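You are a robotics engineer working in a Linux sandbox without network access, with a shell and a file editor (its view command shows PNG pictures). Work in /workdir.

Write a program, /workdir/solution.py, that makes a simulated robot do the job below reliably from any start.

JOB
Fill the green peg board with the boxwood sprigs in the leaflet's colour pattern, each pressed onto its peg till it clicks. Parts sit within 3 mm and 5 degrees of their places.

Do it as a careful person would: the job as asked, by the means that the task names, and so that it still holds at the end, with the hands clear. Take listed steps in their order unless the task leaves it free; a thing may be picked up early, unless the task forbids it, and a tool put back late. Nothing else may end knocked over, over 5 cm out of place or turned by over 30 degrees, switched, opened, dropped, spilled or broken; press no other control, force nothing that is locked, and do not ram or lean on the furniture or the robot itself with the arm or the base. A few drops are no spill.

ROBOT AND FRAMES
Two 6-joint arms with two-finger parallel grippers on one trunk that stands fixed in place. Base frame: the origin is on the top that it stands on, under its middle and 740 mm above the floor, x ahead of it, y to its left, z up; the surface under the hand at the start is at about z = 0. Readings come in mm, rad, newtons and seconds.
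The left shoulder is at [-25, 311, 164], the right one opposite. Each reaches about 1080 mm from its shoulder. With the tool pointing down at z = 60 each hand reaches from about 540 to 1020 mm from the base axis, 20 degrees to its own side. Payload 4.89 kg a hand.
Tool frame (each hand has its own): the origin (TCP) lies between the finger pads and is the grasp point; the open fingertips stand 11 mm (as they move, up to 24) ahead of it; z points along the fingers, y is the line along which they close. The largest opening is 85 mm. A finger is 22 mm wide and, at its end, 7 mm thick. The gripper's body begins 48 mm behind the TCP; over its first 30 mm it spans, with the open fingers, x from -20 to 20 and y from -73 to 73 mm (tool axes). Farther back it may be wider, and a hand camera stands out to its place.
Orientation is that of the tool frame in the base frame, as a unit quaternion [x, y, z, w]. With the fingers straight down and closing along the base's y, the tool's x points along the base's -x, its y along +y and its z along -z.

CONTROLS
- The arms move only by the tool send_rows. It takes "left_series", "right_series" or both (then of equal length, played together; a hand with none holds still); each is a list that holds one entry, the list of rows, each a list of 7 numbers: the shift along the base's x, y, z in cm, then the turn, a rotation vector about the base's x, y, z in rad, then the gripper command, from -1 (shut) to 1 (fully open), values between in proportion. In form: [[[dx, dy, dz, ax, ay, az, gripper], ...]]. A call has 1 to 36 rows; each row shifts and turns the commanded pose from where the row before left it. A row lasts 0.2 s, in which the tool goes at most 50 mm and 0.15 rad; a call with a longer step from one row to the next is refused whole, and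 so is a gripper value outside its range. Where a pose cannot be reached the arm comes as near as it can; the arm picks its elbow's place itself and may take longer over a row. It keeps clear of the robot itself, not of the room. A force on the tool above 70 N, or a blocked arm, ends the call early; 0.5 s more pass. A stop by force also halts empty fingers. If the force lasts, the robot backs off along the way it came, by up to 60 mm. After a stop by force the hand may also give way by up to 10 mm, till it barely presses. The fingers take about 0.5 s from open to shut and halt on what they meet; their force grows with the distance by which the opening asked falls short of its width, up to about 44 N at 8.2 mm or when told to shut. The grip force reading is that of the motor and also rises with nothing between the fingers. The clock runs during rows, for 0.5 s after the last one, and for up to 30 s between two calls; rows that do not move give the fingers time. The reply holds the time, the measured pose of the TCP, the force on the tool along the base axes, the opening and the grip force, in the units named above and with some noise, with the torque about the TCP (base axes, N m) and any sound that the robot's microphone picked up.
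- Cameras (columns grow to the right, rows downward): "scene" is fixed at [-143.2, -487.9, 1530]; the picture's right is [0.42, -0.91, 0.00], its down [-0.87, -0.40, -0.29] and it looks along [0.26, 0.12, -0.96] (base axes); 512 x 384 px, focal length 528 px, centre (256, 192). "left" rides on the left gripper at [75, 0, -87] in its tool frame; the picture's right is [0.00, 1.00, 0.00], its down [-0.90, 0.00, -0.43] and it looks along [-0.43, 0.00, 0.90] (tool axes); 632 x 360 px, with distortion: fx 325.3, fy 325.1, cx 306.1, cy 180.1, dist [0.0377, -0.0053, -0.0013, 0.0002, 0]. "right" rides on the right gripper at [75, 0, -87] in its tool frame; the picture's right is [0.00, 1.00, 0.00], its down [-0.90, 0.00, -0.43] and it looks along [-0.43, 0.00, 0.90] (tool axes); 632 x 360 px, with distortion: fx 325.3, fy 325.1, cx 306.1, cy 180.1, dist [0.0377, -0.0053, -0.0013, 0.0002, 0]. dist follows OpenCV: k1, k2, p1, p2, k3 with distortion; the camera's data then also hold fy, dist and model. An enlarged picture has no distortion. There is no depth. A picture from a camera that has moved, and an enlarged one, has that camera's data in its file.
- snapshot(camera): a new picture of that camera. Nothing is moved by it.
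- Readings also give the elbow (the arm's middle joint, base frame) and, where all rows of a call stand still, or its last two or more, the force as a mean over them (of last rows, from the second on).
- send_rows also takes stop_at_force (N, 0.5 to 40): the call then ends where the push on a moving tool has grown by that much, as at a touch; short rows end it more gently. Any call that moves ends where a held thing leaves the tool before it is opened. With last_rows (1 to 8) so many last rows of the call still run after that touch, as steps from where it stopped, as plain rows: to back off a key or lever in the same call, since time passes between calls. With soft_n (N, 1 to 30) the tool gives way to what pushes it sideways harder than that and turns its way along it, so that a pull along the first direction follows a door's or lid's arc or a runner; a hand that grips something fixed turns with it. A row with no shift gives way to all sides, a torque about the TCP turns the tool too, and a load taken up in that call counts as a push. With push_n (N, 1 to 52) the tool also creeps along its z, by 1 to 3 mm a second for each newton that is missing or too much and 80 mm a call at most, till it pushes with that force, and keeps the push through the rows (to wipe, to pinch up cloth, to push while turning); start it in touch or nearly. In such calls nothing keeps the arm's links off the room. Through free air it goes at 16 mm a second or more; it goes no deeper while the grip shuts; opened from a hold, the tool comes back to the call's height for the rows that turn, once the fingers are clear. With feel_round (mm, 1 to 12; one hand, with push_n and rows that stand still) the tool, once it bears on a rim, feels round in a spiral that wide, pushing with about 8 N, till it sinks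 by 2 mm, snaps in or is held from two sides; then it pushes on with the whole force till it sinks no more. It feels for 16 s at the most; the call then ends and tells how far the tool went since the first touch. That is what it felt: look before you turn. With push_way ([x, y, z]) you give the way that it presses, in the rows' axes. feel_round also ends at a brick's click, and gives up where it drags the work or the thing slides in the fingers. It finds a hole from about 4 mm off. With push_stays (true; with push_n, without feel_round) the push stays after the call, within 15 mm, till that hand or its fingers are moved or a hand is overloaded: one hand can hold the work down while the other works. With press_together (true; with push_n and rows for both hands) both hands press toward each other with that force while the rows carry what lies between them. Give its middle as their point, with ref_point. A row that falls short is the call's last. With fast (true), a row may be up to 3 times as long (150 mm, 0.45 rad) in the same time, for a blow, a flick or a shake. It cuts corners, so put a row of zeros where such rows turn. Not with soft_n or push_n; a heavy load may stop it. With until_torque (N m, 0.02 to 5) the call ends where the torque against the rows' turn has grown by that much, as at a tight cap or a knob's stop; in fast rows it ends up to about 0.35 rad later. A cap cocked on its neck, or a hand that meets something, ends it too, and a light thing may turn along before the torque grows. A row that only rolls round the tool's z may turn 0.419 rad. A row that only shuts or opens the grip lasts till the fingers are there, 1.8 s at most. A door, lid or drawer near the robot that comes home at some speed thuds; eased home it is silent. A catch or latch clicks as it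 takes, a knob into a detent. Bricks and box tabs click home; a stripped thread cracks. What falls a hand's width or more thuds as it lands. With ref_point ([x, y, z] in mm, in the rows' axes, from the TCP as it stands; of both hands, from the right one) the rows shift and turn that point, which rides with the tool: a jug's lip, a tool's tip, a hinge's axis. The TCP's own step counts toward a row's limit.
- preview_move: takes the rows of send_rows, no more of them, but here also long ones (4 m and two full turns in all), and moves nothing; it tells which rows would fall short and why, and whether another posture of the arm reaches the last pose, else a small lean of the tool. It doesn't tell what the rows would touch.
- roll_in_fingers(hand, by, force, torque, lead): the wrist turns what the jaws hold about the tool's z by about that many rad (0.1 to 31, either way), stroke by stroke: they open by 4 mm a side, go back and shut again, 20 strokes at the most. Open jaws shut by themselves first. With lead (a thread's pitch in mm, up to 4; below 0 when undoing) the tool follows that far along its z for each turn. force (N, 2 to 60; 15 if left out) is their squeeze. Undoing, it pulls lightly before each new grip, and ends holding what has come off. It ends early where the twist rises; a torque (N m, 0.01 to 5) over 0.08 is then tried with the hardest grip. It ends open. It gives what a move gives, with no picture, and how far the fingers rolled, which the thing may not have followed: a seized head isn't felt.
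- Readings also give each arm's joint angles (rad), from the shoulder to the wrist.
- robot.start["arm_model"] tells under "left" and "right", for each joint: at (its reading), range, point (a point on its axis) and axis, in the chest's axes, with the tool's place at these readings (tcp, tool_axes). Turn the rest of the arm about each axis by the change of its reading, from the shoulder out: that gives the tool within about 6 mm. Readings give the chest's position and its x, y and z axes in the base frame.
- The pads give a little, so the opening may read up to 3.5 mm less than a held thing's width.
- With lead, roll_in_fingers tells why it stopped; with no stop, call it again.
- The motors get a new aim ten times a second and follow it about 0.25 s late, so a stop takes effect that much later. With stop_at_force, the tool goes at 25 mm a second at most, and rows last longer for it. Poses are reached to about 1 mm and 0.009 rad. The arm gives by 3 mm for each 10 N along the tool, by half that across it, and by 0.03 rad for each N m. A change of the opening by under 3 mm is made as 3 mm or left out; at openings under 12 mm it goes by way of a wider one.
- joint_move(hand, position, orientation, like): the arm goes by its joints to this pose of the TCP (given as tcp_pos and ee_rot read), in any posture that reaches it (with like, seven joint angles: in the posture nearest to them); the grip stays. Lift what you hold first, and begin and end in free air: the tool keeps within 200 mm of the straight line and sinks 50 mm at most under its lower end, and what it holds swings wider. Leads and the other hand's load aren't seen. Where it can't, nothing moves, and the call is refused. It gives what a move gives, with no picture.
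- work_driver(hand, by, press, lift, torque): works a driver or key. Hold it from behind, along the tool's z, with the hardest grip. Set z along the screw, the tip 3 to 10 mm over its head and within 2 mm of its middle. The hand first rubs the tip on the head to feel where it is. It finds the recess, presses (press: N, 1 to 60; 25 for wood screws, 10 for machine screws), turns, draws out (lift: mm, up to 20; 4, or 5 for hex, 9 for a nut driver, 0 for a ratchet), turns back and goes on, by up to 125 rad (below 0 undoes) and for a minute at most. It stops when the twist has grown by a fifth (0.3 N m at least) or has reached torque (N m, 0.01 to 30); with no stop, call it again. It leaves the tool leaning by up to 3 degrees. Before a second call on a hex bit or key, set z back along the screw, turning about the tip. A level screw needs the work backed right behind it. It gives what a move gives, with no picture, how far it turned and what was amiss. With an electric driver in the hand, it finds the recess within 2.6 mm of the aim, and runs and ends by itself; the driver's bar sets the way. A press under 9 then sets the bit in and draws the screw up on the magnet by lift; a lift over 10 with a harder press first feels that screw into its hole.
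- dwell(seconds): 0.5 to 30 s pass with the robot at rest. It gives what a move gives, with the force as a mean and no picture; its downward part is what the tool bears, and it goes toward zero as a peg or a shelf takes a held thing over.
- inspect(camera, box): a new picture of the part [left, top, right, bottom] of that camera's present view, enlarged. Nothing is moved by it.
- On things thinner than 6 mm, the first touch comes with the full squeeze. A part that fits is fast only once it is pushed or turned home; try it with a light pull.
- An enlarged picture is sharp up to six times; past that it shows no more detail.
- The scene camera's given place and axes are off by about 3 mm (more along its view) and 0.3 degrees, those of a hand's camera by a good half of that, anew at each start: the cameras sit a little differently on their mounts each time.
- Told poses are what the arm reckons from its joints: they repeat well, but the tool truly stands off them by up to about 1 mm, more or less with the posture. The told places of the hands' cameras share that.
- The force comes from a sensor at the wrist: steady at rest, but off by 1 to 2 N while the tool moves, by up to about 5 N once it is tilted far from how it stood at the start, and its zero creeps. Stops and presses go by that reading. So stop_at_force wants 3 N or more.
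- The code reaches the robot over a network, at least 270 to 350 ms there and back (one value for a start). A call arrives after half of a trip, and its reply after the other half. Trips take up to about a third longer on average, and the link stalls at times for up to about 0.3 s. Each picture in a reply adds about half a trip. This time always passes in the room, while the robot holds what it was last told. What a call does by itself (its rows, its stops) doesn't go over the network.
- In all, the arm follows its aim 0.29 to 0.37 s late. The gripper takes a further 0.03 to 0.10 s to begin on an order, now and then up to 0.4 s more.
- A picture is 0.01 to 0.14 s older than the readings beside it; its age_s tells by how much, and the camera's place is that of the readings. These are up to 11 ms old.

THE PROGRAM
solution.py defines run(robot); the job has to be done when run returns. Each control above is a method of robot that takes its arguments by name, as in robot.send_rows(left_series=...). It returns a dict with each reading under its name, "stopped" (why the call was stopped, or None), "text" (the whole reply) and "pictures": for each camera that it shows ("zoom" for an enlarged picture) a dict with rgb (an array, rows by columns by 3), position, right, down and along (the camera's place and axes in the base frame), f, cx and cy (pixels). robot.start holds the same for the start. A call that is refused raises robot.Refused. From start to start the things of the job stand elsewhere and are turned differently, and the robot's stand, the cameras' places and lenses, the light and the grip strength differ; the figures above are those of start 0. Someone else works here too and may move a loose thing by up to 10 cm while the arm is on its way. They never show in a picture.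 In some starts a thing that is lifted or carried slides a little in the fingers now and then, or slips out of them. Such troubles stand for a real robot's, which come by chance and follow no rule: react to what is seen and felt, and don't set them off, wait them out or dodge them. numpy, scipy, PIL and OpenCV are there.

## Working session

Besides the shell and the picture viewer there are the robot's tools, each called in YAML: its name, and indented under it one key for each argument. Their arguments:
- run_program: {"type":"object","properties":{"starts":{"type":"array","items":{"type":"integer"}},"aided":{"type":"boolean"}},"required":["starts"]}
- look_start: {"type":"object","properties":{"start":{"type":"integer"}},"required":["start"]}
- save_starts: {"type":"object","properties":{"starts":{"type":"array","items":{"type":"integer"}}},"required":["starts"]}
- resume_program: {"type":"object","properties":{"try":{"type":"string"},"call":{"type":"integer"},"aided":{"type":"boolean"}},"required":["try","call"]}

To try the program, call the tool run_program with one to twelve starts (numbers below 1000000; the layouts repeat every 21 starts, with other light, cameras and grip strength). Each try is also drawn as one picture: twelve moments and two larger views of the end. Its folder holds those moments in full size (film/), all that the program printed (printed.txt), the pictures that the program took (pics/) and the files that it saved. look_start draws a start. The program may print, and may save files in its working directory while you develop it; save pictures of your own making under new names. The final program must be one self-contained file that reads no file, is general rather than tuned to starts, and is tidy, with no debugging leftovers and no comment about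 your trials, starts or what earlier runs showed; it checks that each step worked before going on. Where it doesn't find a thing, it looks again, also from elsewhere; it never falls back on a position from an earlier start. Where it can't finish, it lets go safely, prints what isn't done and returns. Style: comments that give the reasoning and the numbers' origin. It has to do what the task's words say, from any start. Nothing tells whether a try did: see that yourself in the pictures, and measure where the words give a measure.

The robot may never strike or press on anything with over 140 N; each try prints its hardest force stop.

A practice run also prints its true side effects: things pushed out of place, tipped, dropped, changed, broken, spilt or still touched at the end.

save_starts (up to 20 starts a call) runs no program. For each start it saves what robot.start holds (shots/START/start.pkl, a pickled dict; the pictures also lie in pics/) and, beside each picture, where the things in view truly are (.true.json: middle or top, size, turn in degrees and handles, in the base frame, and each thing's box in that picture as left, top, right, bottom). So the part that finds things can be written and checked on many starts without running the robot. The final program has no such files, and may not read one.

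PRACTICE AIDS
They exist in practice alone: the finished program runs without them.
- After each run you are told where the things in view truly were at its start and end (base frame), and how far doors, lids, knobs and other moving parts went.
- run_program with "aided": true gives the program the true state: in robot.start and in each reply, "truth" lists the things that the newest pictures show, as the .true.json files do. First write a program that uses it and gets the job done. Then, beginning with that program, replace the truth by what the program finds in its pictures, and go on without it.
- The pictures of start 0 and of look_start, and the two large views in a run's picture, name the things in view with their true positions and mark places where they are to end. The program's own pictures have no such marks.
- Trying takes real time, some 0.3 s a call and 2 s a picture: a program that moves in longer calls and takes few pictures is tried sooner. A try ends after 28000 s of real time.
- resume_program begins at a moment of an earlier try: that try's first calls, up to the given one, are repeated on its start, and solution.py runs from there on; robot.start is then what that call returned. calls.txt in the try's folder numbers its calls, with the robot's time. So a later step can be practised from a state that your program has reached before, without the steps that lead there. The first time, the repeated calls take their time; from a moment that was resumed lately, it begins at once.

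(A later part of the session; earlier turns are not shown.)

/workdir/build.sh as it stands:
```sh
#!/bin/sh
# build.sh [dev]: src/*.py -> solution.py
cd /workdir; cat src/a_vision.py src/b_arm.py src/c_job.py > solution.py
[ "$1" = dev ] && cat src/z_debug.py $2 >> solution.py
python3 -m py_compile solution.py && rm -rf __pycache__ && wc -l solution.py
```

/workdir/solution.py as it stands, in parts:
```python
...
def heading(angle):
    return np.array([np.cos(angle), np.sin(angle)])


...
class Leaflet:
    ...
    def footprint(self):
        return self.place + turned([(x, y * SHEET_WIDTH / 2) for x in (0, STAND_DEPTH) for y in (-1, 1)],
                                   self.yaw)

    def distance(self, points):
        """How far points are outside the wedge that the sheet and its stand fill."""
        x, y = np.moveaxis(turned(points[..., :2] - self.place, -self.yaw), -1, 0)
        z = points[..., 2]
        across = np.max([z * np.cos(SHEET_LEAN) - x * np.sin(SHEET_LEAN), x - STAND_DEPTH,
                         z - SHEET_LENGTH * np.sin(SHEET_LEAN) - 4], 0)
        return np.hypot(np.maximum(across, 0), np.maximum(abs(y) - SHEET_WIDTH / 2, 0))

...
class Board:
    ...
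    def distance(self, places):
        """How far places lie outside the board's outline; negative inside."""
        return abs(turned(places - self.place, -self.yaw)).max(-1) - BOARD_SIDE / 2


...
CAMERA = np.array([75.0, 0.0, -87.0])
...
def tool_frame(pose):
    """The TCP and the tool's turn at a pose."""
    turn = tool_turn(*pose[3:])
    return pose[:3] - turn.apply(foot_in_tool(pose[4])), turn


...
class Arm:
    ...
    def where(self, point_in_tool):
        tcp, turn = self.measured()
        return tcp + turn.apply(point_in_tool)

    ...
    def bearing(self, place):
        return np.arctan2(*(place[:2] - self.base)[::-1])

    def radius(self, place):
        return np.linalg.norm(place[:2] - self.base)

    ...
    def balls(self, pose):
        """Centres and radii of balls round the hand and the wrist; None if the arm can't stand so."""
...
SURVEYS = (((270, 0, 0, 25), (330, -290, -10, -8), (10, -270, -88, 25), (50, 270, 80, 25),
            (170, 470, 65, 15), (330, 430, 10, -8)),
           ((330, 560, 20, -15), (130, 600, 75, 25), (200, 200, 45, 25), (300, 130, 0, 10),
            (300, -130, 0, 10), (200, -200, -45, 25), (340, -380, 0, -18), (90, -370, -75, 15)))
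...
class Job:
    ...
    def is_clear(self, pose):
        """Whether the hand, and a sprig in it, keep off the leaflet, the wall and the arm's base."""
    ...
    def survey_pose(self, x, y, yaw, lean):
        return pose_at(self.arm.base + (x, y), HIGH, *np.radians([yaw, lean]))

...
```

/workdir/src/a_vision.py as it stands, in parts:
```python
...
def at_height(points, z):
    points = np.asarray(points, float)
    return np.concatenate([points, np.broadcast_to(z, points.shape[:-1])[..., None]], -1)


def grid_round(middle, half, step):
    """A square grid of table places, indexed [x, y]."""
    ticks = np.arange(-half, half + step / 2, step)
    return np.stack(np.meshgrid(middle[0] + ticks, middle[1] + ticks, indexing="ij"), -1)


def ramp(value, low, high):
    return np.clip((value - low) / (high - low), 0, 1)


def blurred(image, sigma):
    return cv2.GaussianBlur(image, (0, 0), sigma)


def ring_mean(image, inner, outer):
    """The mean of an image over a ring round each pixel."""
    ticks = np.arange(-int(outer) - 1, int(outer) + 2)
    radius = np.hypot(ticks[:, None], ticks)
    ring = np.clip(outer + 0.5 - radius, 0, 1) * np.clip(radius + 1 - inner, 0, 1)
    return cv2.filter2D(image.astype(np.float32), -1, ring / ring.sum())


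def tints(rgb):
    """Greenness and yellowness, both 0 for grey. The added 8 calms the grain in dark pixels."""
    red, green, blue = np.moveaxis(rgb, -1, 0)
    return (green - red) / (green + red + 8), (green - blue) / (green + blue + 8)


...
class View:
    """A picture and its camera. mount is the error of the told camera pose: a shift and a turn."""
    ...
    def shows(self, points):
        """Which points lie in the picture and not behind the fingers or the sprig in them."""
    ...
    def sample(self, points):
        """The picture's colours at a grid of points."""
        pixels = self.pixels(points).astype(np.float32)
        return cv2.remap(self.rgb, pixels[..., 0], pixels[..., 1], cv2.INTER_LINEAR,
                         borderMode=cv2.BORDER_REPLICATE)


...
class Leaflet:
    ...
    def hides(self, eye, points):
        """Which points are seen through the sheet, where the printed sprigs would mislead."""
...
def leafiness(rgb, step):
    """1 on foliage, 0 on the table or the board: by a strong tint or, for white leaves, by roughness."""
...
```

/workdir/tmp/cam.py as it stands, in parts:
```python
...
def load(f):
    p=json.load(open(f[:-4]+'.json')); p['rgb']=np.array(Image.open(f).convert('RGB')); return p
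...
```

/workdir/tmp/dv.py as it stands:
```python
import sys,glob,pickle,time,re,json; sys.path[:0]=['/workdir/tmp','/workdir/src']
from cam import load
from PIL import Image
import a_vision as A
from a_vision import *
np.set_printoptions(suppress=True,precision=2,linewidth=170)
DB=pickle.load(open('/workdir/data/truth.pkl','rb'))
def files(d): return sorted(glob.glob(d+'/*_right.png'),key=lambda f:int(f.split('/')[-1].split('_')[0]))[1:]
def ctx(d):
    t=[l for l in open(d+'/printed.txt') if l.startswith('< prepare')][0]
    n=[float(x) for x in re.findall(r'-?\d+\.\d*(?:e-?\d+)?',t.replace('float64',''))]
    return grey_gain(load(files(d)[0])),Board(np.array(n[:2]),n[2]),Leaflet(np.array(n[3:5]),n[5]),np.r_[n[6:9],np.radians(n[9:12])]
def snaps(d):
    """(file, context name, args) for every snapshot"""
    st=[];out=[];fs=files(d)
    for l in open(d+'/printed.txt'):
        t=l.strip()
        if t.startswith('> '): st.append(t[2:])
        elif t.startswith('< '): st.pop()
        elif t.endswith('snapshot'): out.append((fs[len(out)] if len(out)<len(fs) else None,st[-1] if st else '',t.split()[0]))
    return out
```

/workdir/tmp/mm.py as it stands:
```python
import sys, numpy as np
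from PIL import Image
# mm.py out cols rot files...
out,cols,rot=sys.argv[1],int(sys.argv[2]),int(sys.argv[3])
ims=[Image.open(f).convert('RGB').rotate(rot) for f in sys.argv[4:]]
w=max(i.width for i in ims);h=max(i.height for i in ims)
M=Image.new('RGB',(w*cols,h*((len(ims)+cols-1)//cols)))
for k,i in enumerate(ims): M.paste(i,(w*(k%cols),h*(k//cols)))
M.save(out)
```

```bash
cd /workdir && grep -E "^PROBE|^  R |preview" runs/019_start5/printed.txt | cut -c1-160
```

```text
   #9 preview (row 1: the arm would meet the robot's body; short by 25.0 mm and 0.017 rad; another postu
   #10 preview (row 1: the arm would meet the robot's body; short by 25.0 mm and 0.017 rad; another postu
PROBE 75 0.0 True
  R 133 [ 2.1 -0.9 -0.8] [ 192.73 -419.83   74.35]
  R 130 [ 1.7 -0.4 -0.7] [ 190.03 -418.83   74.55]
  R 127 [ 2.  -1.  -0.8] [ 186.73 -418.93   74.35]
  R 124 [ 1.8 -0.8 -0.5] [ 183.43 -419.03   75.25]
  R 121 [ 2.1 -1.  -0.9] [ 180.83 -419.43   75.35]
  R 118 [ 1.9 -0.9 -0.7] [ 177.33 -419.23   75.05]
  R 115 [ 2.  -0.7 -0.6] [ 174.93 -418.93   74.85]
  R 112 [ 2.  -0.7 -0.6] [ 171.73 -419.33   75.05]
PROBE 50 0.0 True
  R 133 [ 2.  -0.5 -0.6] [ 192.73 -419.53   50.05]
  R 130 [ 1.7 -0.7 -0.6] [ 189.23 -419.33   49.55]
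  R 127 [ 2.  -1.  -0.3] [ 186.43 -419.03   49.65]
  R 124 [ 2.1 -0.6 -0.4] [ 183.43 -419.63   49.45]
  R 121 [ 7.1 -1.4  0.3] [ 182.79 -419.63   49.77]
PROBE 33 0.0 True
  R 133 [ 2.2 -0.8 -0.5] [ 192.63 -419.43   32.45]
  R 130 [ 2.1 -0.9 -0.4] [ 189.53 -418.93   32.15]
  R 127 [ 2.  -0.6 -0.3] [ 186.43 -419.23   32.15]
  R 124 [ 1.9 -0.8 -0.3] [ 183.73 -419.03   32.25]
  R 121 [6.4 1.3 0.4] [ 182.91 -418.78   32.42]
PROBE 110 0.0 True
  R 133 [ 1.9 -0.7 -0.6] [ 192.64 -419.33  110.08]
  R 130 [ 2.  -1.  -0.6] [ 189.64 -418.93  109.98]
  R 127 [ 2.2 -0.5 -0.6] [ 186.04 -418.63  109.88]
  R 124 [ 2.  -1.   0.1] [ 183.54 -418.93  109.88]
  R 121 [ 2.3 -0.8 -0.4] [ 180.24 -418.93  109.88]
  R 118 [ 2.1 -0.7 -0.2] [ 177.04 -419.03  109.58]
  R 115 [ 1.8 -0.8 -0.7] [ 173.84 -419.63  109.68]
  R 112 [ 2.  -0.8 -0.3] [ 171.84 -419.13  109.58]
PROBE 75 -40.0 True
  R 133 [ 1.8 -0.2 -0.9] [ 161.38 -504.81   74.95]
  R 130 [ 1.5 -0.4 -1.1] [ 159.08 -503.11   74.75]
  R 127 [ 1.3  0.  -0.6] [ 157.48 -500.81   74.55]
  R 124 [ 1.7  0.  -0.8] [ 154.58 -499.01   74.65]
  R 121 [ 1.1 -0.1 -0.7] [ 152.18 -497.31   74.65]
  R 118 [ 1.7  0.1 -0.7] [ 150.48 -495.31   75.15]
  R 115 [ 1.6  0.2 -0.9] [ 147.49 -492.83   75.14]
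  R 112 [ 1.6 -0.2 -0.8] [ 145.28 -491.11   74.85]
PROBE 75 40.0 True
  R 133 [ 1.9 -1.2  0. ] [ 161.96 -333.64   74.99]
  R 130 [ 2.  -1.1 -0.3] [ 159.36 -335.64   75.09]
  R 127 [ 2.2 -0.9 -0.2] [ 157.66 -338.14   75.09]
  R 124 [ 1.6 -1.3 -0.3] [ 155.16 -339.84   74.99]
  R 121 [ 2.  -1.1  0. ] [ 152.66 -341.74   74.79]
  R 118 [ 1.8 -0.9 -0.3] [ 151.26 -343.94   74.59]
  R 115 [ 2.1 -0.6  0. ] [ 148.46 -346.14   74.69]
  R 112 [ 2.1 -0.6  0.1] [ 146.26 -348.24   74.59]
PROBE 50 -20.0 True
  R 133 [ 1.9 -0.5 -0.5] [ 185.41 -464.73   49.44]
  R 130 [ 1.9 -0.5 -0.6] [ 182.61 -463.93   49.44]
  R 127 [ 1.8 -0.3 -0.3] [ 179.51 -463.03   49.44]
  R 124 [ 2.  -0.7 -0.4] [ 176.71 -461.43   49.54]
  R 121 [ 4.  -1.6  0.6] [ 174.74 -460.86   50.19]
  R 118 [ 7.7 -2.3  1.2] [ 174.03 -460.87   50.73]
```

```bash
cd /workdir
cat > tmp/t11.py <<'E'
from dv import *
tiles=[];rows=[]
for d,s in (('data/r17',2),('data/r18_0',0),('data/r18_5',5),('data/r18_7',7)):
    g,B,L,m=ctx(d); n=0
    for f,c,_ in snaps(d):
        if not (c.startswith(('prepare','choose','look_closely white'))): continue
        n+=1
        if n>22: break
        v=View(load(f),g,m); step=2.
        grid=grid_round((360,-200),700,step); pts=at_height(grid,16); rgb=v.sample(pts); seen=v.shows(pts)&~L.hides(v.eye,pts)
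        t,r=leafiness(rgb,step); r=r*seen
        sc=ring_mean(r,0,25/step)-ring_mean(r,30/step,38/step); gr,ye=tints(ring_mean(rgb,0,17/step))
        G,Y=tints(blurred(rgb,0.5))
        sp=ring_mean(ramp(G-gr,0.03,0.12),0,25/step); sp2=ring_mean(ramp(Y-ye,0.1,0.3),0,25/step)
        pk=(sc==ndimage.maximum_filter(sc,20))&(sc>0.5)&(ring_mean(seen,0,12)>0.97)&(abs(ye-0.07)<0.2)&(abs(gr)<0.1)
        T=np.array([t['centre'][:2] for t in DB[s] if t['name']=='boxwood sprig'])
        for i,j in np.argwhere(pk):
            p=grid[i,j]; true=np.linalg.norm(T-p,axis=1).min()<15
            print(d[5:],c[:6],p,'T' if true else '-','sc %.2f'%sc[i,j],'g %.2f y %.2f'%(gr[i,j],ye[i,j]),'sp %.3f %.3f'%(sp[i,j],sp2[i,j]),'dist %d'%np.linalg.norm(pts[i,j]-v.eye))
            tiles.append(cv2.resize(np.clip(v.sample(at_height(grid_round(p,40,1.),16))*1.3,0,255).astype(np.uint8),(100,100)))
while len(tiles)%14: tiles.append(tiles[0]*0)
Image.fromarray(np.vstack([np.hstack(tiles[i:i+14]) for i in range(0,len(tiles),14)])).save('tmp/a.png')
E
python3 tmp/t11.py | sort -k1,1 -k3,5 -u | head -70
```

```text
r17 choose [   6. -900.] - sc 0.53 g -0.07 y 0.10 sp 0.000 0.191 dist 529
r17 prepar [ -48. -900.] - sc 0.63 g -0.07 y 0.11 sp -0.000 0.250 dist 562
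r17 prepar [ 114. -370.] - sc 0.51 g -0.05 y 0.02 sp 0.021 0.017 dist 533
r17 prepar [ 204. -900.] - sc 0.66 g -0.07 y 0.11 sp 0.000 0.261 dist 566
r17 choose [ 206. -900.] - sc 0.65 g -0.07 y 0.11 sp 0.000 0.279 dist 567
r17 choose [ 276. -446.] - sc 0.53 g 0.05 y 0.13 sp 0.260 0.204 dist 590
r17 choose [ 316. -900.] - sc 0.72 g -0.08 y 0.13 sp 0.000 0.240 dist 543
r17 choose [ 334. -900.] - sc 0.62 g -0.07 y 0.12 sp 0.000 0.253 dist 504
r17 prepar [ 336. -900.] - sc 0.58 g -0.07 y 0.11 sp 0.000 0.273 dist 505
r17 choose [ 382. -450.] - sc 0.50 g 0.01 y 0.06 sp 0.127 0.189 dist 502
r17 choose [ 384. -458.] - sc 0.52 g 0.01 y 0.05 sp 0.116 0.110 dist 560
r17 prepar [ 386. -262.] T sc 0.84 g 0.01 y 0.08 sp 0.148 0.156 dist 576
r17 prepar [ 388. -264.] T sc 0.89 g 0.01 y 0.09 sp 0.169 0.161 dist 436
r17 look_c [ 390. -262.] T sc 0.97 g -0.00 y 0.07 sp 0.159 0.144 dist 221
r17 choose [ 396. -464.] - sc 0.53 g 0.01 y 0.05 sp 0.207 0.213 dist 642
r17 choose [ 444. -900.] - sc 0.71 g -0.09 y 0.17 sp 0.000 0.281 dist 478
r17 choose [ 558. -900.] - sc 0.56 g -0.09 y 0.15 sp 0.001 0.196 dist 524
r17 choose [ 588. -900.] - sc 0.54 g -0.10 y 0.18 sp 0.001 0.285 dist 683
r17 prepar [ 704. -900.] - sc 0.59 g -0.09 y 0.17 sp 0.000 0.172 dist 643
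r17 choose [-146.   34.] - sc 0.51 g -0.03 y -0.08 sp 0.071 0.000 dist 605
r17 prepar [-146.   36.] - sc 0.52 g -0.03 y -0.06 sp 0.082 -0.000 dist 606
r17 prepar [324. 212.] - sc 0.78 g -0.01 y 0.01 sp 0.000 0.000 dist 541
r17 choose [324. 284.] - sc 0.80 g -0.01 y 0.01 sp 0.000 0.000 dist 571
r17 prepar [324. 286.] - sc 0.81 g -0.01 y 0.01 sp 0.000 0.000 dist 573
r17 prepar [326. 284.] - sc 0.86 g -0.01 y 0.01 sp 0.000 0.012 dist 544
r17 prepar [372.  -2.] T sc 0.85 g -0.00 y 0.07 sp 0.099 0.099 dist 515
r17 look_c [372.  -4.] T sc 0.90 g -0.04 y 0.18 sp 0.142 0.197 dist 218
r17 prepar [374.  -2.] T sc 0.91 g -0.01 y 0.08 sp 0.106 0.100 dist 466
r17 prepar [374.  -4.] T sc 0.87 g 0.02 y 0.13 sp 0.185 0.211 dist 650
r17 choose [398. 212.] - sc 0.88 g -0.01 y 0.01 sp 0.000 0.001 dist 472
r17 prepar [398. 284.] - sc 0.76 g -0.01 y 0.01 sp -0.000 0.000 dist 591
r17 prepar [400. 212.] - sc 0.82 g -0.01 y 0.01 sp 0.000 0.001 dist 518
r17 prepar [400. 214.] - sc 0.74 g -0.01 y 0.01 sp -0.000 -0.000 dist 563
r17 prepar [400. 284.] - sc 0.82 g -0.01 y 0.01 sp 0.000 0.005 dist 552
r18_0 choose [ 272. -348.] - sc 0.64 g 0.03 y 0.08 sp 0.125 0.255 dist 551
r18_0 choose [ 276. -344.] - sc 0.66 g 0.01 y 0.01 sp 0.067 0.077 dist 503
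r18_0 look_c [190. -32.] T sc 0.94 g 0.01 y 0.04 sp 0.143 0.164 dist 221
r18_0 prepar [190. -34.] T sc 0.92 g 0.02 y 0.02 sp 0.066 0.071 dist 524
r18_0 prepar [192. -32.] T sc 0.89 g 0.03 y 0.06 sp 0.160 0.218 dist 640
r18_0 choose [244. 344.] - sc 0.60 g -0.03 y -0.01 sp 0.000 0.024 dist 595
r18_0 prepar [248. 344.] - sc 0.59 g -0.04 y -0.01 sp -0.000 0.029 dist 596
r18_0 prepar [312.  52.] T sc 0.75 g 0.01 y 0.02 sp 0.059 0.068 dist 502
r18_0 look_c [314.  52.] T sc 0.94 g 0.00 y 0.05 sp 0.133 0.169 dist 222
r18_0 prepar [316.  42.] T sc 0.87 g 0.05 y 0.14 sp 0.198 0.271 dist 679
r18_0 prepar [324. 310.] - sc 0.78 g 0.00 y -0.03 sp -0.000 0.010 dist 587
r18_0 prepar [324. 382.] - sc 0.80 g -0.00 y -0.02 sp -0.000 0.051 dist 602
r18_0 prepar [398. 310.] - sc 0.72 g 0.00 y -0.03 sp -0.000 0.001 dist 606
r18_0 choose [398. 380.] - sc 0.80 g -0.00 y -0.02 sp -0.000 0.047 dist 608
r18_0 prepar [398. 382.] - sc 0.77 g -0.00 y -0.02 sp 0.000 0.049 dist 609
r18_0 prepar [400. 310.] - sc 0.79 g 0.00 y -0.03 sp 0.000 0.029 dist 567
r18_5 prepar [ -48. -840.] - sc 0.50 g -0.04 y 0.05 sp 0.000 0.149 dist 542
r18_5 choose [ 108. -472.] - sc 0.55 g -0.05 y 0.08 sp 0.007 0.073 dist 532
r18_5 choose [ 220. -834.] - sc 0.50 g -0.04 y 0.06 sp 0.000 0.196 dist 570
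r18_5 choose [ 222. -384.] - sc 0.63 g 0.02 y 0.04 sp 0.115 0.126 dist 520
r18_5 choose [ 224. -394.] - sc 0.71 g 0.02 y 0.04 sp 0.102 0.105 dist 506
r18_5 choose [ 226. -394.] - sc 0.78 g 0.03 y 0.13 sp 0.149 0.214 dist 540
r18_5 choose [ 226. -400.] - sc 0.66 g 0.02 y 0.05 sp 0.124 0.125 dist 504
r18_5 choose [ 228. -402.] - sc 0.71 g 0.02 y 0.06 sp 0.105 0.113 dist 526
r18_5 choose [ 236. -408.] - sc 0.64 g 0.02 y 0.05 sp 0.097 0.107 dist 565
r18_5 prepar [ 380. -186.] T sc 0.86 g 0.03 y 0.12 sp 0.180 0.260 dist 465
r18_5 choose [ 380. -188.] T sc 0.84 g 0.03 y 0.13 sp 0.206 0.315 dist 662
r18_5 prepar [ 382. -180.] T sc 0.89 g 0.03 y 0.09 sp 0.157 0.186 dist 570
r18_5 choose [ 382. -184.] T sc 0.95 g 0.02 y 0.06 sp 0.089 0.111 dist 504
r18_5 choose [ 382. -188.] T sc 0.88 g 0.03 y 0.11 sp 0.156 0.250 dist 611
r18_5 prepar [ 384. -178.] T sc 0.93 g 0.03 y 0.08 sp 0.152 0.161 dist 553
r18_5 choose [ 384. -182.] T sc 0.96 g 0.02 y 0.06 sp 0.115 0.136 dist 522
r18_5 prepar [196. 296.] - sc 0.60 g -0.01 y 0.02 sp 0.000 0.027 dist 570
r18_5 choose [200. 294.] - sc 0.60 g -0.01 y 0.02 sp -0.000 0.013 dist 569
r18_5 prepar [276. 262.] - sc 0.88 g 0.00 y 0.01 sp -0.000 0.025 dist 557
r18_5 prepar [276. 334.] - sc 0.87 g 0.01 y -0.00 sp 0.000 0.025 dist 593
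```

View /workdir/tmp/a.png

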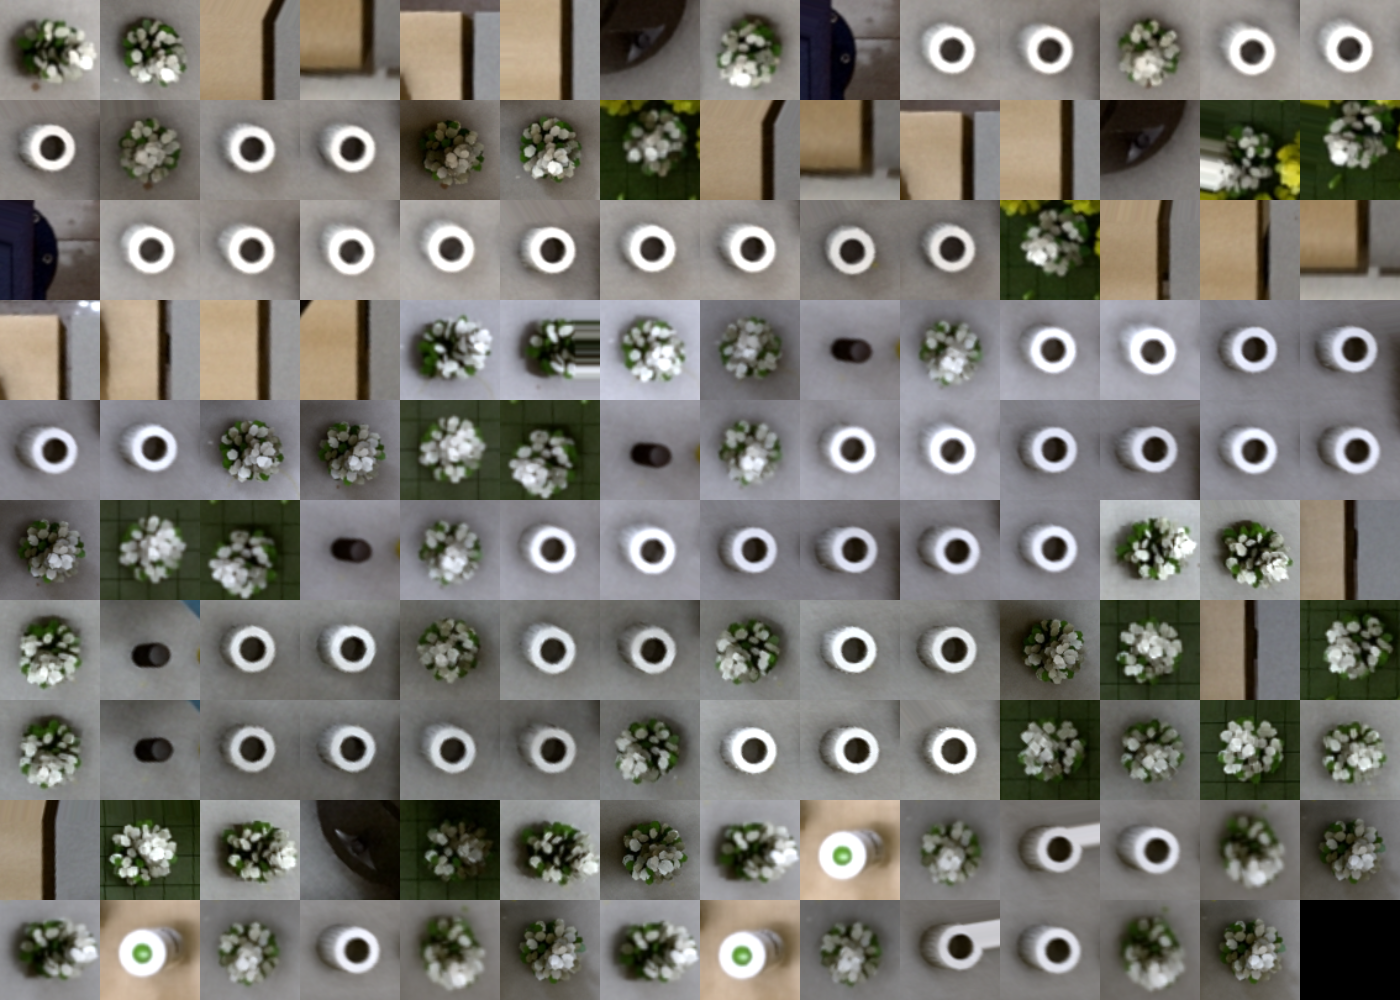

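```bash
cd /workdir && python3 tmp/t11.py | grep r18_7 | sort -k3,5 -u; python3 tmp/mm.py tmp/a.png 3 180 $(python3 - <<'E'
import sys; sys.path.insert(0,'tmp')
from dv import *
s=[f for f,c,n in snaps('data/r18_7') if c.startswith('prepare')]+[f for f,c,n in snaps('data/r18_7') if c.startswith('choose')][6:14]
print(' '.join(s[:15]))
E
)
```

```text
r18_7 prepar [ 112. -866.] - sc 0.61 g 0.03 y 0.02 sp 0.081 0.055 dist 540
r18_7 choose [ 114. -866.] - sc 0.60 g 0.03 y 0.02 sp 0.081 0.057 dist 539
r18_7 choose [308. -14.] T sc 0.87 g 0.01 y 0.05 sp 0.054 0.081 dist 500
r18_7 prepar [308. -16.] T sc 0.83 g 0.01 y 0.05 sp 0.067 0.095 dist 501
r18_7 look_c [310. -16.] T sc 0.95 g 0.01 y 0.07 sp 0.141 0.180 dist 222
r18_7 prepar [310. -20.] T sc 0.87 g 0.03 y 0.12 sp 0.178 0.269 dist 637
r18_7 choose [312. -20.] T sc 0.89 g 0.03 y 0.12 sp 0.185 0.264 dist 637
r18_7 prepar [326. 406.] - sc 0.77 g -0.01 y 0.01 sp -0.000 0.094 dist 618
r18_7 choose [328. 406.] - sc 0.75 g -0.01 y 0.01 sp -0.000 0.092 dist 618
r18_7 prepar [400. 408.] - sc 0.77 g -0.00 y -0.00 sp -0.000 0.064 dist 626
r18_7 choose [590. 126.] T sc 0.82 g 0.01 y 0.12 sp 0.105 0.188 dist 558
r18_7 prepar [592. 126.] T sc 0.85 g 0.01 y 0.11 sp 0.107 0.191 dist 560
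```

View /workdir/tmp/a.png

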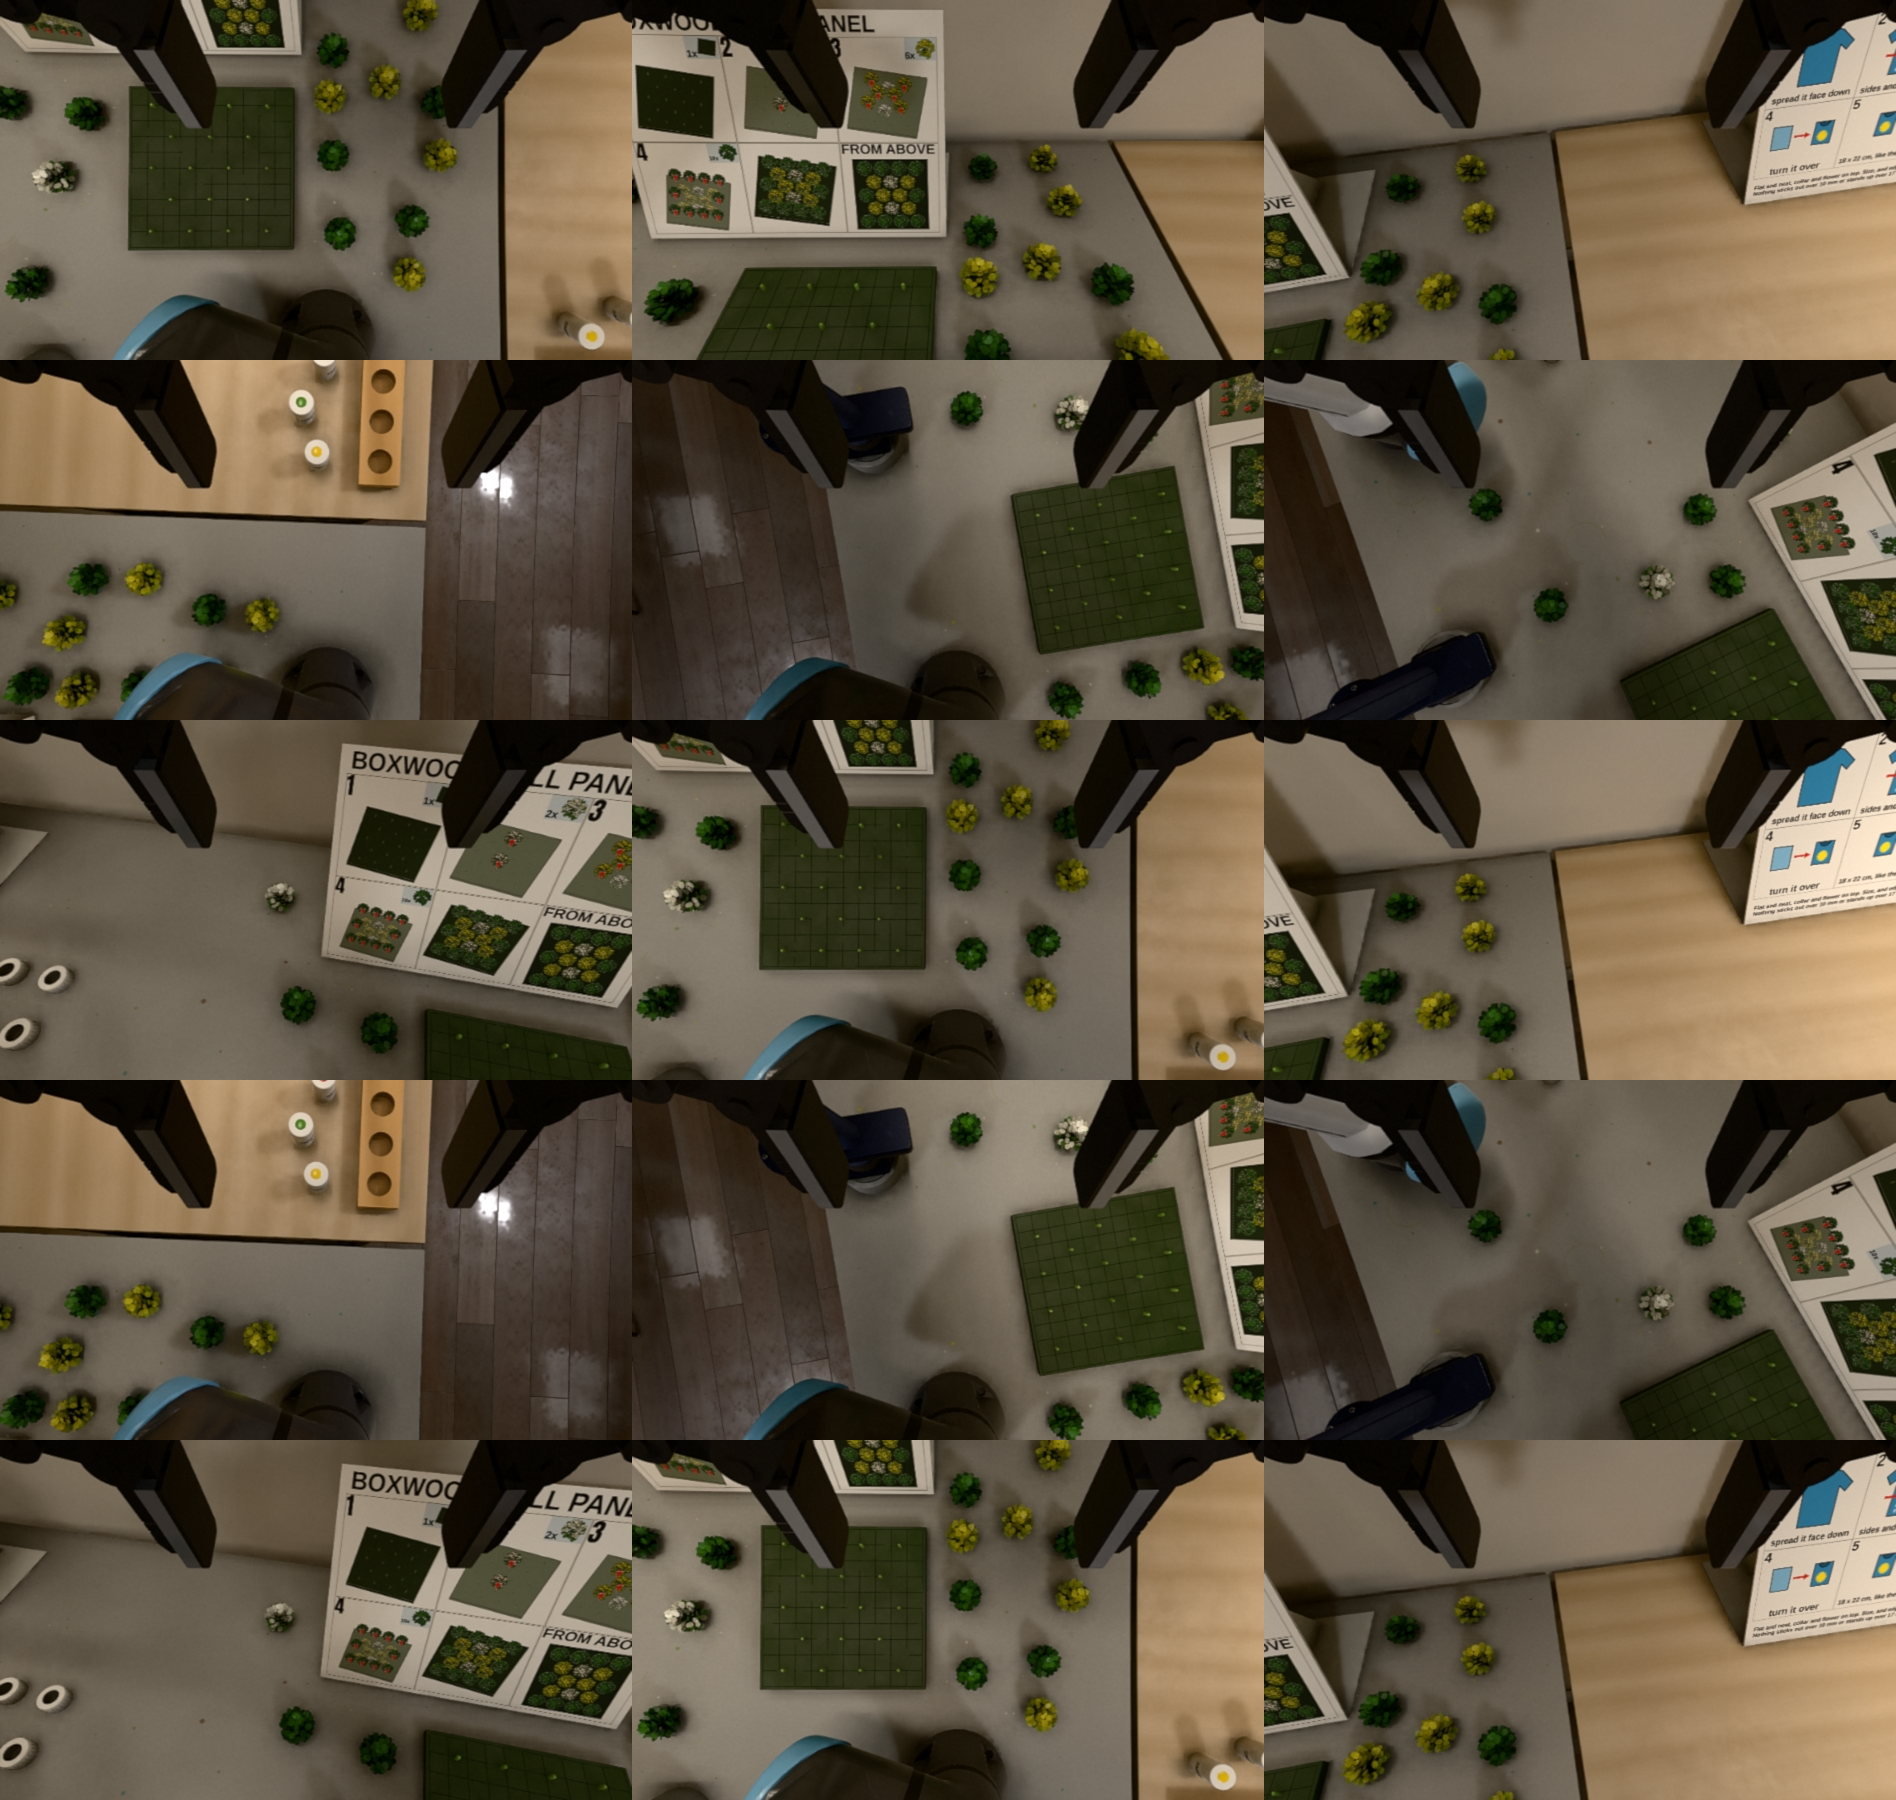

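```bash
cd /workdir && python3 tmp/sum.py runs/018_start7 | cut -c1-200 | tail -8; grep -n "< prepare" data/r18_7/printed.txt | cut -c250-1200; tail -62 data/r18_7/printed.txt | grep -v TRUE | cut -c1-170 | tail -42
```

```text
fill 14: Lgreen[421. 56.] T [ 0.15 -0. 1.6 ] lean0.00 dev [-0.53 -0.81] probes1(0.6,0.3) snap@16.3 homeT
fill 3: Lgreen[ 504. -430.] T [-0.28 0. 1.5 ] lean0.00 dev [-0.74 1.69] probes1(0.2,-1.1) snap@6.5 homeT
fill 7: Lgreen[ 244. -549.] Tfail T [0.15 0. 0.5 ] PUT STOP#834: stopped in row 17 (right hand): t Lgreen[ 301. -559.] T [ 0.01 -0. 0.3 ] lean0.00 dev [-0.84 -0.06] probes1(0.1,-0.9) snap@9.9 homeT
fill 2: Lgreen[ 639. -439.] Tfail T [0.49 0. 0.04] PUT STOP#867: stopped in row 17 (right hand): t Lgreen[ 618. -478.] T [ 0.51 -0. 0.3 ] lean0.00 dev [ 0.2 -0.19] probes1(0.3,0.2) snap@15.9 homeT
fill 1: Lgreen[ 225. -441.] Tfail T [-0.63 -0. 0.04] PUT Lgreen[ 321. -499.] T [ 0.19 -0. -0.5 ] lean0.00 dev [-0.4 0.01] probes1(0.3,-0.3) snap@13.2 homeT
fill 0:
 Not done: 3 pegs have no sprig.
 REAL 1527 cpu 51
een[154.  20.] s=0.79 f=0, yellow[ 166. -544.] s=0.98 f=0, green[ 224. -440.] s=0.81 f=0, green[ 246. -550.] s=0.87 f=0, yellow[ 344. -594.] s=0.96 f=0, green[ 344. -430.] s=0.89 f=0, green[406. -58.] s=0.89 f=0, yellow[ 434. -426.] s=0.93 f=0, yellow[ 456. -510.] s=0.91 f=0, green[ 500. -430.] s=0.80 f=0, green[ 426. -590.] s=0.87 f=0, yellow[ 564. -564.] s=0.96 f=0, green[ 640. -438.] s=0.78 f=0, yellow[ 660. -548.] s=0.94 f=0, white[308. -16.] s=0.83 f=0, green[422.  56.] s=0.86 f=0]
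   < plant True 
< fill None 
> fill 0
   > choose green 0.00
      #928 t=1512.8 n=10 [334.4, -420.0, 404.1] F [1.3, -2.0, 1.2] T [0.2, 0.07, 0.0] w 85.2  
      #929 snapshot
      #931 t=1516.4 n=9 [387.7, -709.9, 403.4] F [-0.5, 0.3, 0.9] T [-0.06, -0.06, 0.03] w 85.2  
      #932 snapshot
      #934 t=1520.7 n=13 [69.8, -694.0, 404.0] F [0.1, 0.3, 1.5] T [-0.17, 0.04, 0.08] w 85.2  
      #935 snapshot
      #937 t=1528.5 n=31 [110.6, -145.7, 404.5] F [0.7, -0.8, 1.6] T [0.21, 0.03, 0.01] w 84.8  
      #938 snapshot
      #940 t=1531.6 n=7 [231.2, 52.4, 403.8] F [0.5, -1.5, 1.3] T [0.26, -0.01, 0.0] w 85.2  
      #941 snapshot
      #943 t=1535.2 n=10 [388.4, 9.8, 403.6] F [-0.6, 0.0, 1.1] T [-0.06, -0.07, 0.03] w 85.2  
      #944 snapshot
      #946 t=1539.5 n=5 [387.0, 139.4, 404.1] F [-0.6, 0.3, 0.8] T [-0.09, -0.08, 0.0] w 85.2  
      #947 snapshot
      #949 t=1543.6 n=12 [262.8, -216.9, 404.9] F [1.1, -1.8, 1.7] T [0.29, 0.03, -0.03] w 85.2  
      #950 snapshot
      #952 t=1546.8 n=8 [361.4, -290.1, 404.0] F [0.1, -0.8, 1.1] T [0.08, -0.04, 0.07] w 85.2  
      #953 snapshot
      #955 t=1550.0 n=7 [361.3, -549.8, 403.8] F [0.6, -0.7, 1.3] T [0.08, 0.03, 0.04] w 85.2  
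      #956 snapshot
      #958 t=1553.3 n=8 [262.9, -622.7, 404.6] F [1.1, -0.9, 1.4] T [-0.02, 0.06, 0.14] w 85.2  
      #959 snapshot
      #961 t=1557.0 n=10 [395.7, -799.6, 404.4] F [-0.2, 1.0, 1.1] T [-0.16, 0.03, 0.0] w 85.2  
      #962 snapshot
      #964 t=1561.3 n=13 [150.2, -791.8, 404.2] F [0.7, -0.4, 1.5] T [-0.04, 0.05, 0.07] w 84.8  
      #965 snapshot
   < choose None 
< fill None 
Not done: 3 pegs have no sprig.
REAL 1527 cpu 51
                                                                                                                                                                          
```

```bash
cd /workdir && ./build.sh >/dev/null && cat > tmp/cov.py <<'E'
import sys; sys.path.insert(0,'/workdir')
import pickle
from solution import *
from PIL import Image
np.set_printoptions(suppress=True,precision=2,linewidth=170)
class R: pass
def mk(s):
    r=R(); r.start=pickle.load(open(f'/workdir/shots/{s}/start.pkl','rb')); return Job(r)
J=mk(0); P0=J.robot.start['pictures']['right']
def view(pose):
    tcp,turn=tool_frame(pose); p=dict(P0); p['position']=tcp+turn.apply(CAMERA)
    p['right']=turn.apply([0,1,0]);p['down']=turn.apply([-0.903,0,-0.43]);p['along']=turn.apply([-0.43,0,0.903])
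    return View(p,np.ones(3),np.zeros(6))
def segd(a,b,c,d):
    # distance from segments eye(a)->points(b) to segment c-d, sampled
    best=np.full(b.shape[:-1],1e9)
    for t in np.linspace(0,1,12):
        q=c+(d-c)*t; u=b-a; k=np.clip(((q-a)*u).sum(-1)/(u*u).sum(-1),0,1); best=np.minimum(best,np.linalg.norm(a+u*k[...,None]-q,axis=-1))
    return best
G=grid_round((350,-280),660,10); PT=at_height(G,16)
def cover(pose,L):
    v=view(pose); ok=v.shows(PT)&~L.hides(v.eye,PT)
    b=J.arm.balls(pose)
    if b is None: return None
    tcp,turn=tool_frame(pose); wrist=tcp-242*turn.apply([0,0,1]); sw=J.arm.bearing(wrist)-np.arcsin(134/J.arm.radius(wrist))
    fe=b[0][-1]; sh=np.r_[J.arm.base,164]; d=fe-sh; D=np.linalg.norm(d); a=(425**2-392**2+D*D)/(2*D); h=np.sqrt(max(425**2-a*a,0))
    side=np.r_[heading(sw+np.pi/2),0]; n=np.cross(d/D,side); n*=np.sign(n[2]); el=sh+a*d/D+h*n
    for c,e,r in ((np.r_[J.arm.base,0],sh+(0,0,50),75),(sh,sh+138*side,70),(sh+138*side,el+138*side,60),(np.zeros(3),np.array([0,0,900.]),30),(np.array([30,0,0.]),np.array([30,0,80.]),50)):
        ok&=segd(v.eye,PT,c,e)>r
    ok&=np.linalg.norm(G-v.eye[:2],axis=-1)<1.1*(v.eye[2]-16)
    return ndimage.binary_erosion(ok,iterations=3)
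LS=[Leaflet(np.array(p),y) for p,y in (((503,-170.),0),((465,-310.),0),((505,-370.),0))]
def region(L): return (G[...,0]>40)&(G[...,0]<690)&(G[...,1]>-860)&(G[...,1]<300)&(np.linalg.norm(G-J.arm.base,axis=-1)>115)&(np.linalg.norm(G,axis=-1)>110)&(L.distance(PT)>30)&(np.linalg.norm(G-J.arm.base,axis=-1)<860)
def show(sets):
    rows=[]
    for poses in sets:
        t=[]
        for L in LS:
            J.leaflet=L; J.table=list(L.footprint()); c=np.zeros(G.shape[:2])
            for p in poses:
                pose=J.survey_pose(*p)
                if not J.is_clear(pose): print('not clear',p,L.place); continue
                c+=cover(pose,L)
            im=np.where(region(L)[...,None],np.array([[255,0,0],[255,220,0],[0,200,0],[0,100,0]])[np.minimum(c,3).astype(int)],255)
            t.append(im[::-1,::-1][25:105])
        rows.append(np.hstack(t))
    im=np.vstack(rows).astype(np.uint8); Image.fromarray(im).resize((im.shape[1]*4,im.shape[0]*4),0).save('/workdir/tmp/a.png')
if __name__=='__main__': show([SURVEYS[0],SURVEYS[1],SURVEYS[0]+SURVEYS[1]])
E
python3 tmp/cov.py
```

```text
not clear (130, 600, 75, 25) [ 503. -170.]
not clear (130, 600, 75, 25) [ 465. -310.]
not clear (130, 600, 75, 25) [ 505. -370.]
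not clear (130, 600, 75, 25) [ 503. -170.]
not clear (130, 600, 75, 25) [ 465. -310.]
not clear (130, 600, 75, 25) [ 505. -370.]
```

View /workdir/tmp/a.png

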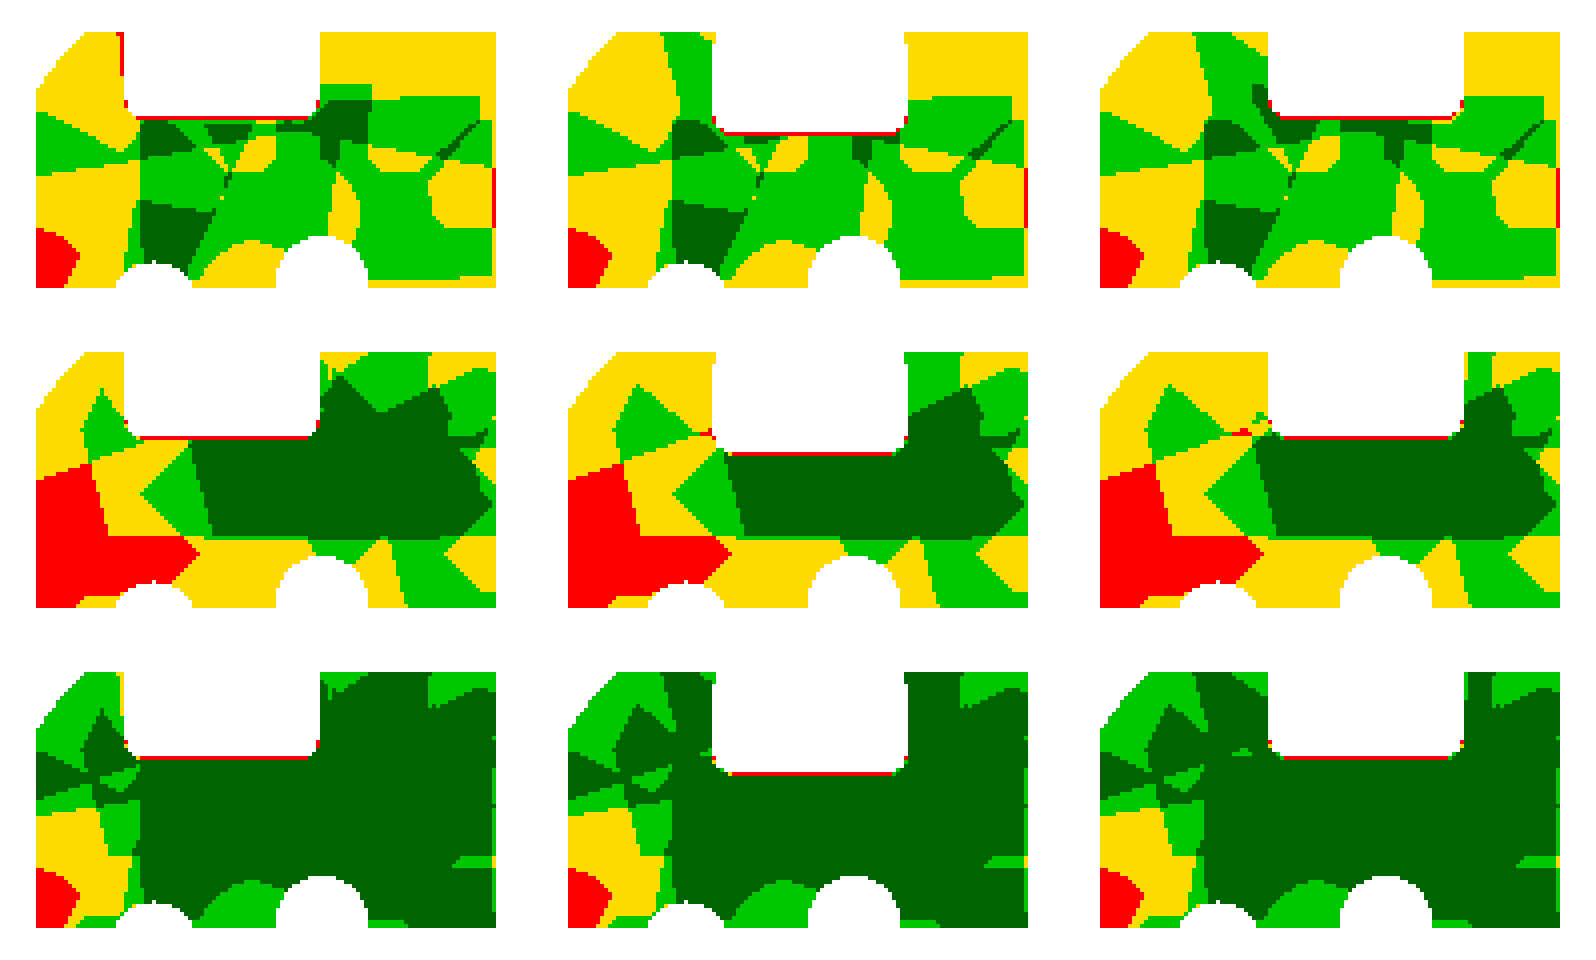

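```bash
cd /workdir && cat > tmp/cov2.py <<'E'
from cov import *
L=LS[0]; J.leaflet=L; J.table=list(L.footprint())
def tot(ps): return sum(cover(J.survey_pose(*p),L).astype(int) for p in ps if J.is_clear(J.survey_pose(*p)))
for name,base in (('0',tot(SURVEYS[0])),('1',tot(SURVEYS[1]))):
    need=region(L)&(base==0); res=[]
    for x in (130,170,210,250):
      for y in (380,440,500,560):
        for yaw in (60,80,100):
          for lean in (-10,0,10,20):
            p=J.survey_pose(x,y,yaw,lean)
            if J.is_clear(p): res.append(((cover(p,L)&need).sum(),x,y,yaw,lean))
    print(name,need.sum(),sorted(res)[::-1][:8])
E
python3 tmp/cov2.py
```

```text
0 198 [(np.int64(136), 250, 560, 80, 0), (np.int64(136), 250, 560, 60, 10), (np.int64(136), 250, 560, 60, 0), (np.int64(136), 210, 560, 60, 10), (np.int64(136), 210, 560, 60, 0), (np.int64(136), 170, 560, 60, 10), (np.int64(136), 170, 560, 60, 0), (np.int64(133), 210, 560, 80, 0)]
1 861 [(np.int64(783), 210, 380, 100, -10), (np.int64(781), 170, 380, 100, -10), (np.int64(776), 130, 500, 60, 10), (np.int64(772), 130, 380, 100, -10), (np.int64(771), 210, 380, 100, 0), (np.int64(771), 170, 560, 60, 20), (np.int64(769), 130, 440, 60, 0), (np.int64(768), 170, 440, 100, 0)]
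```

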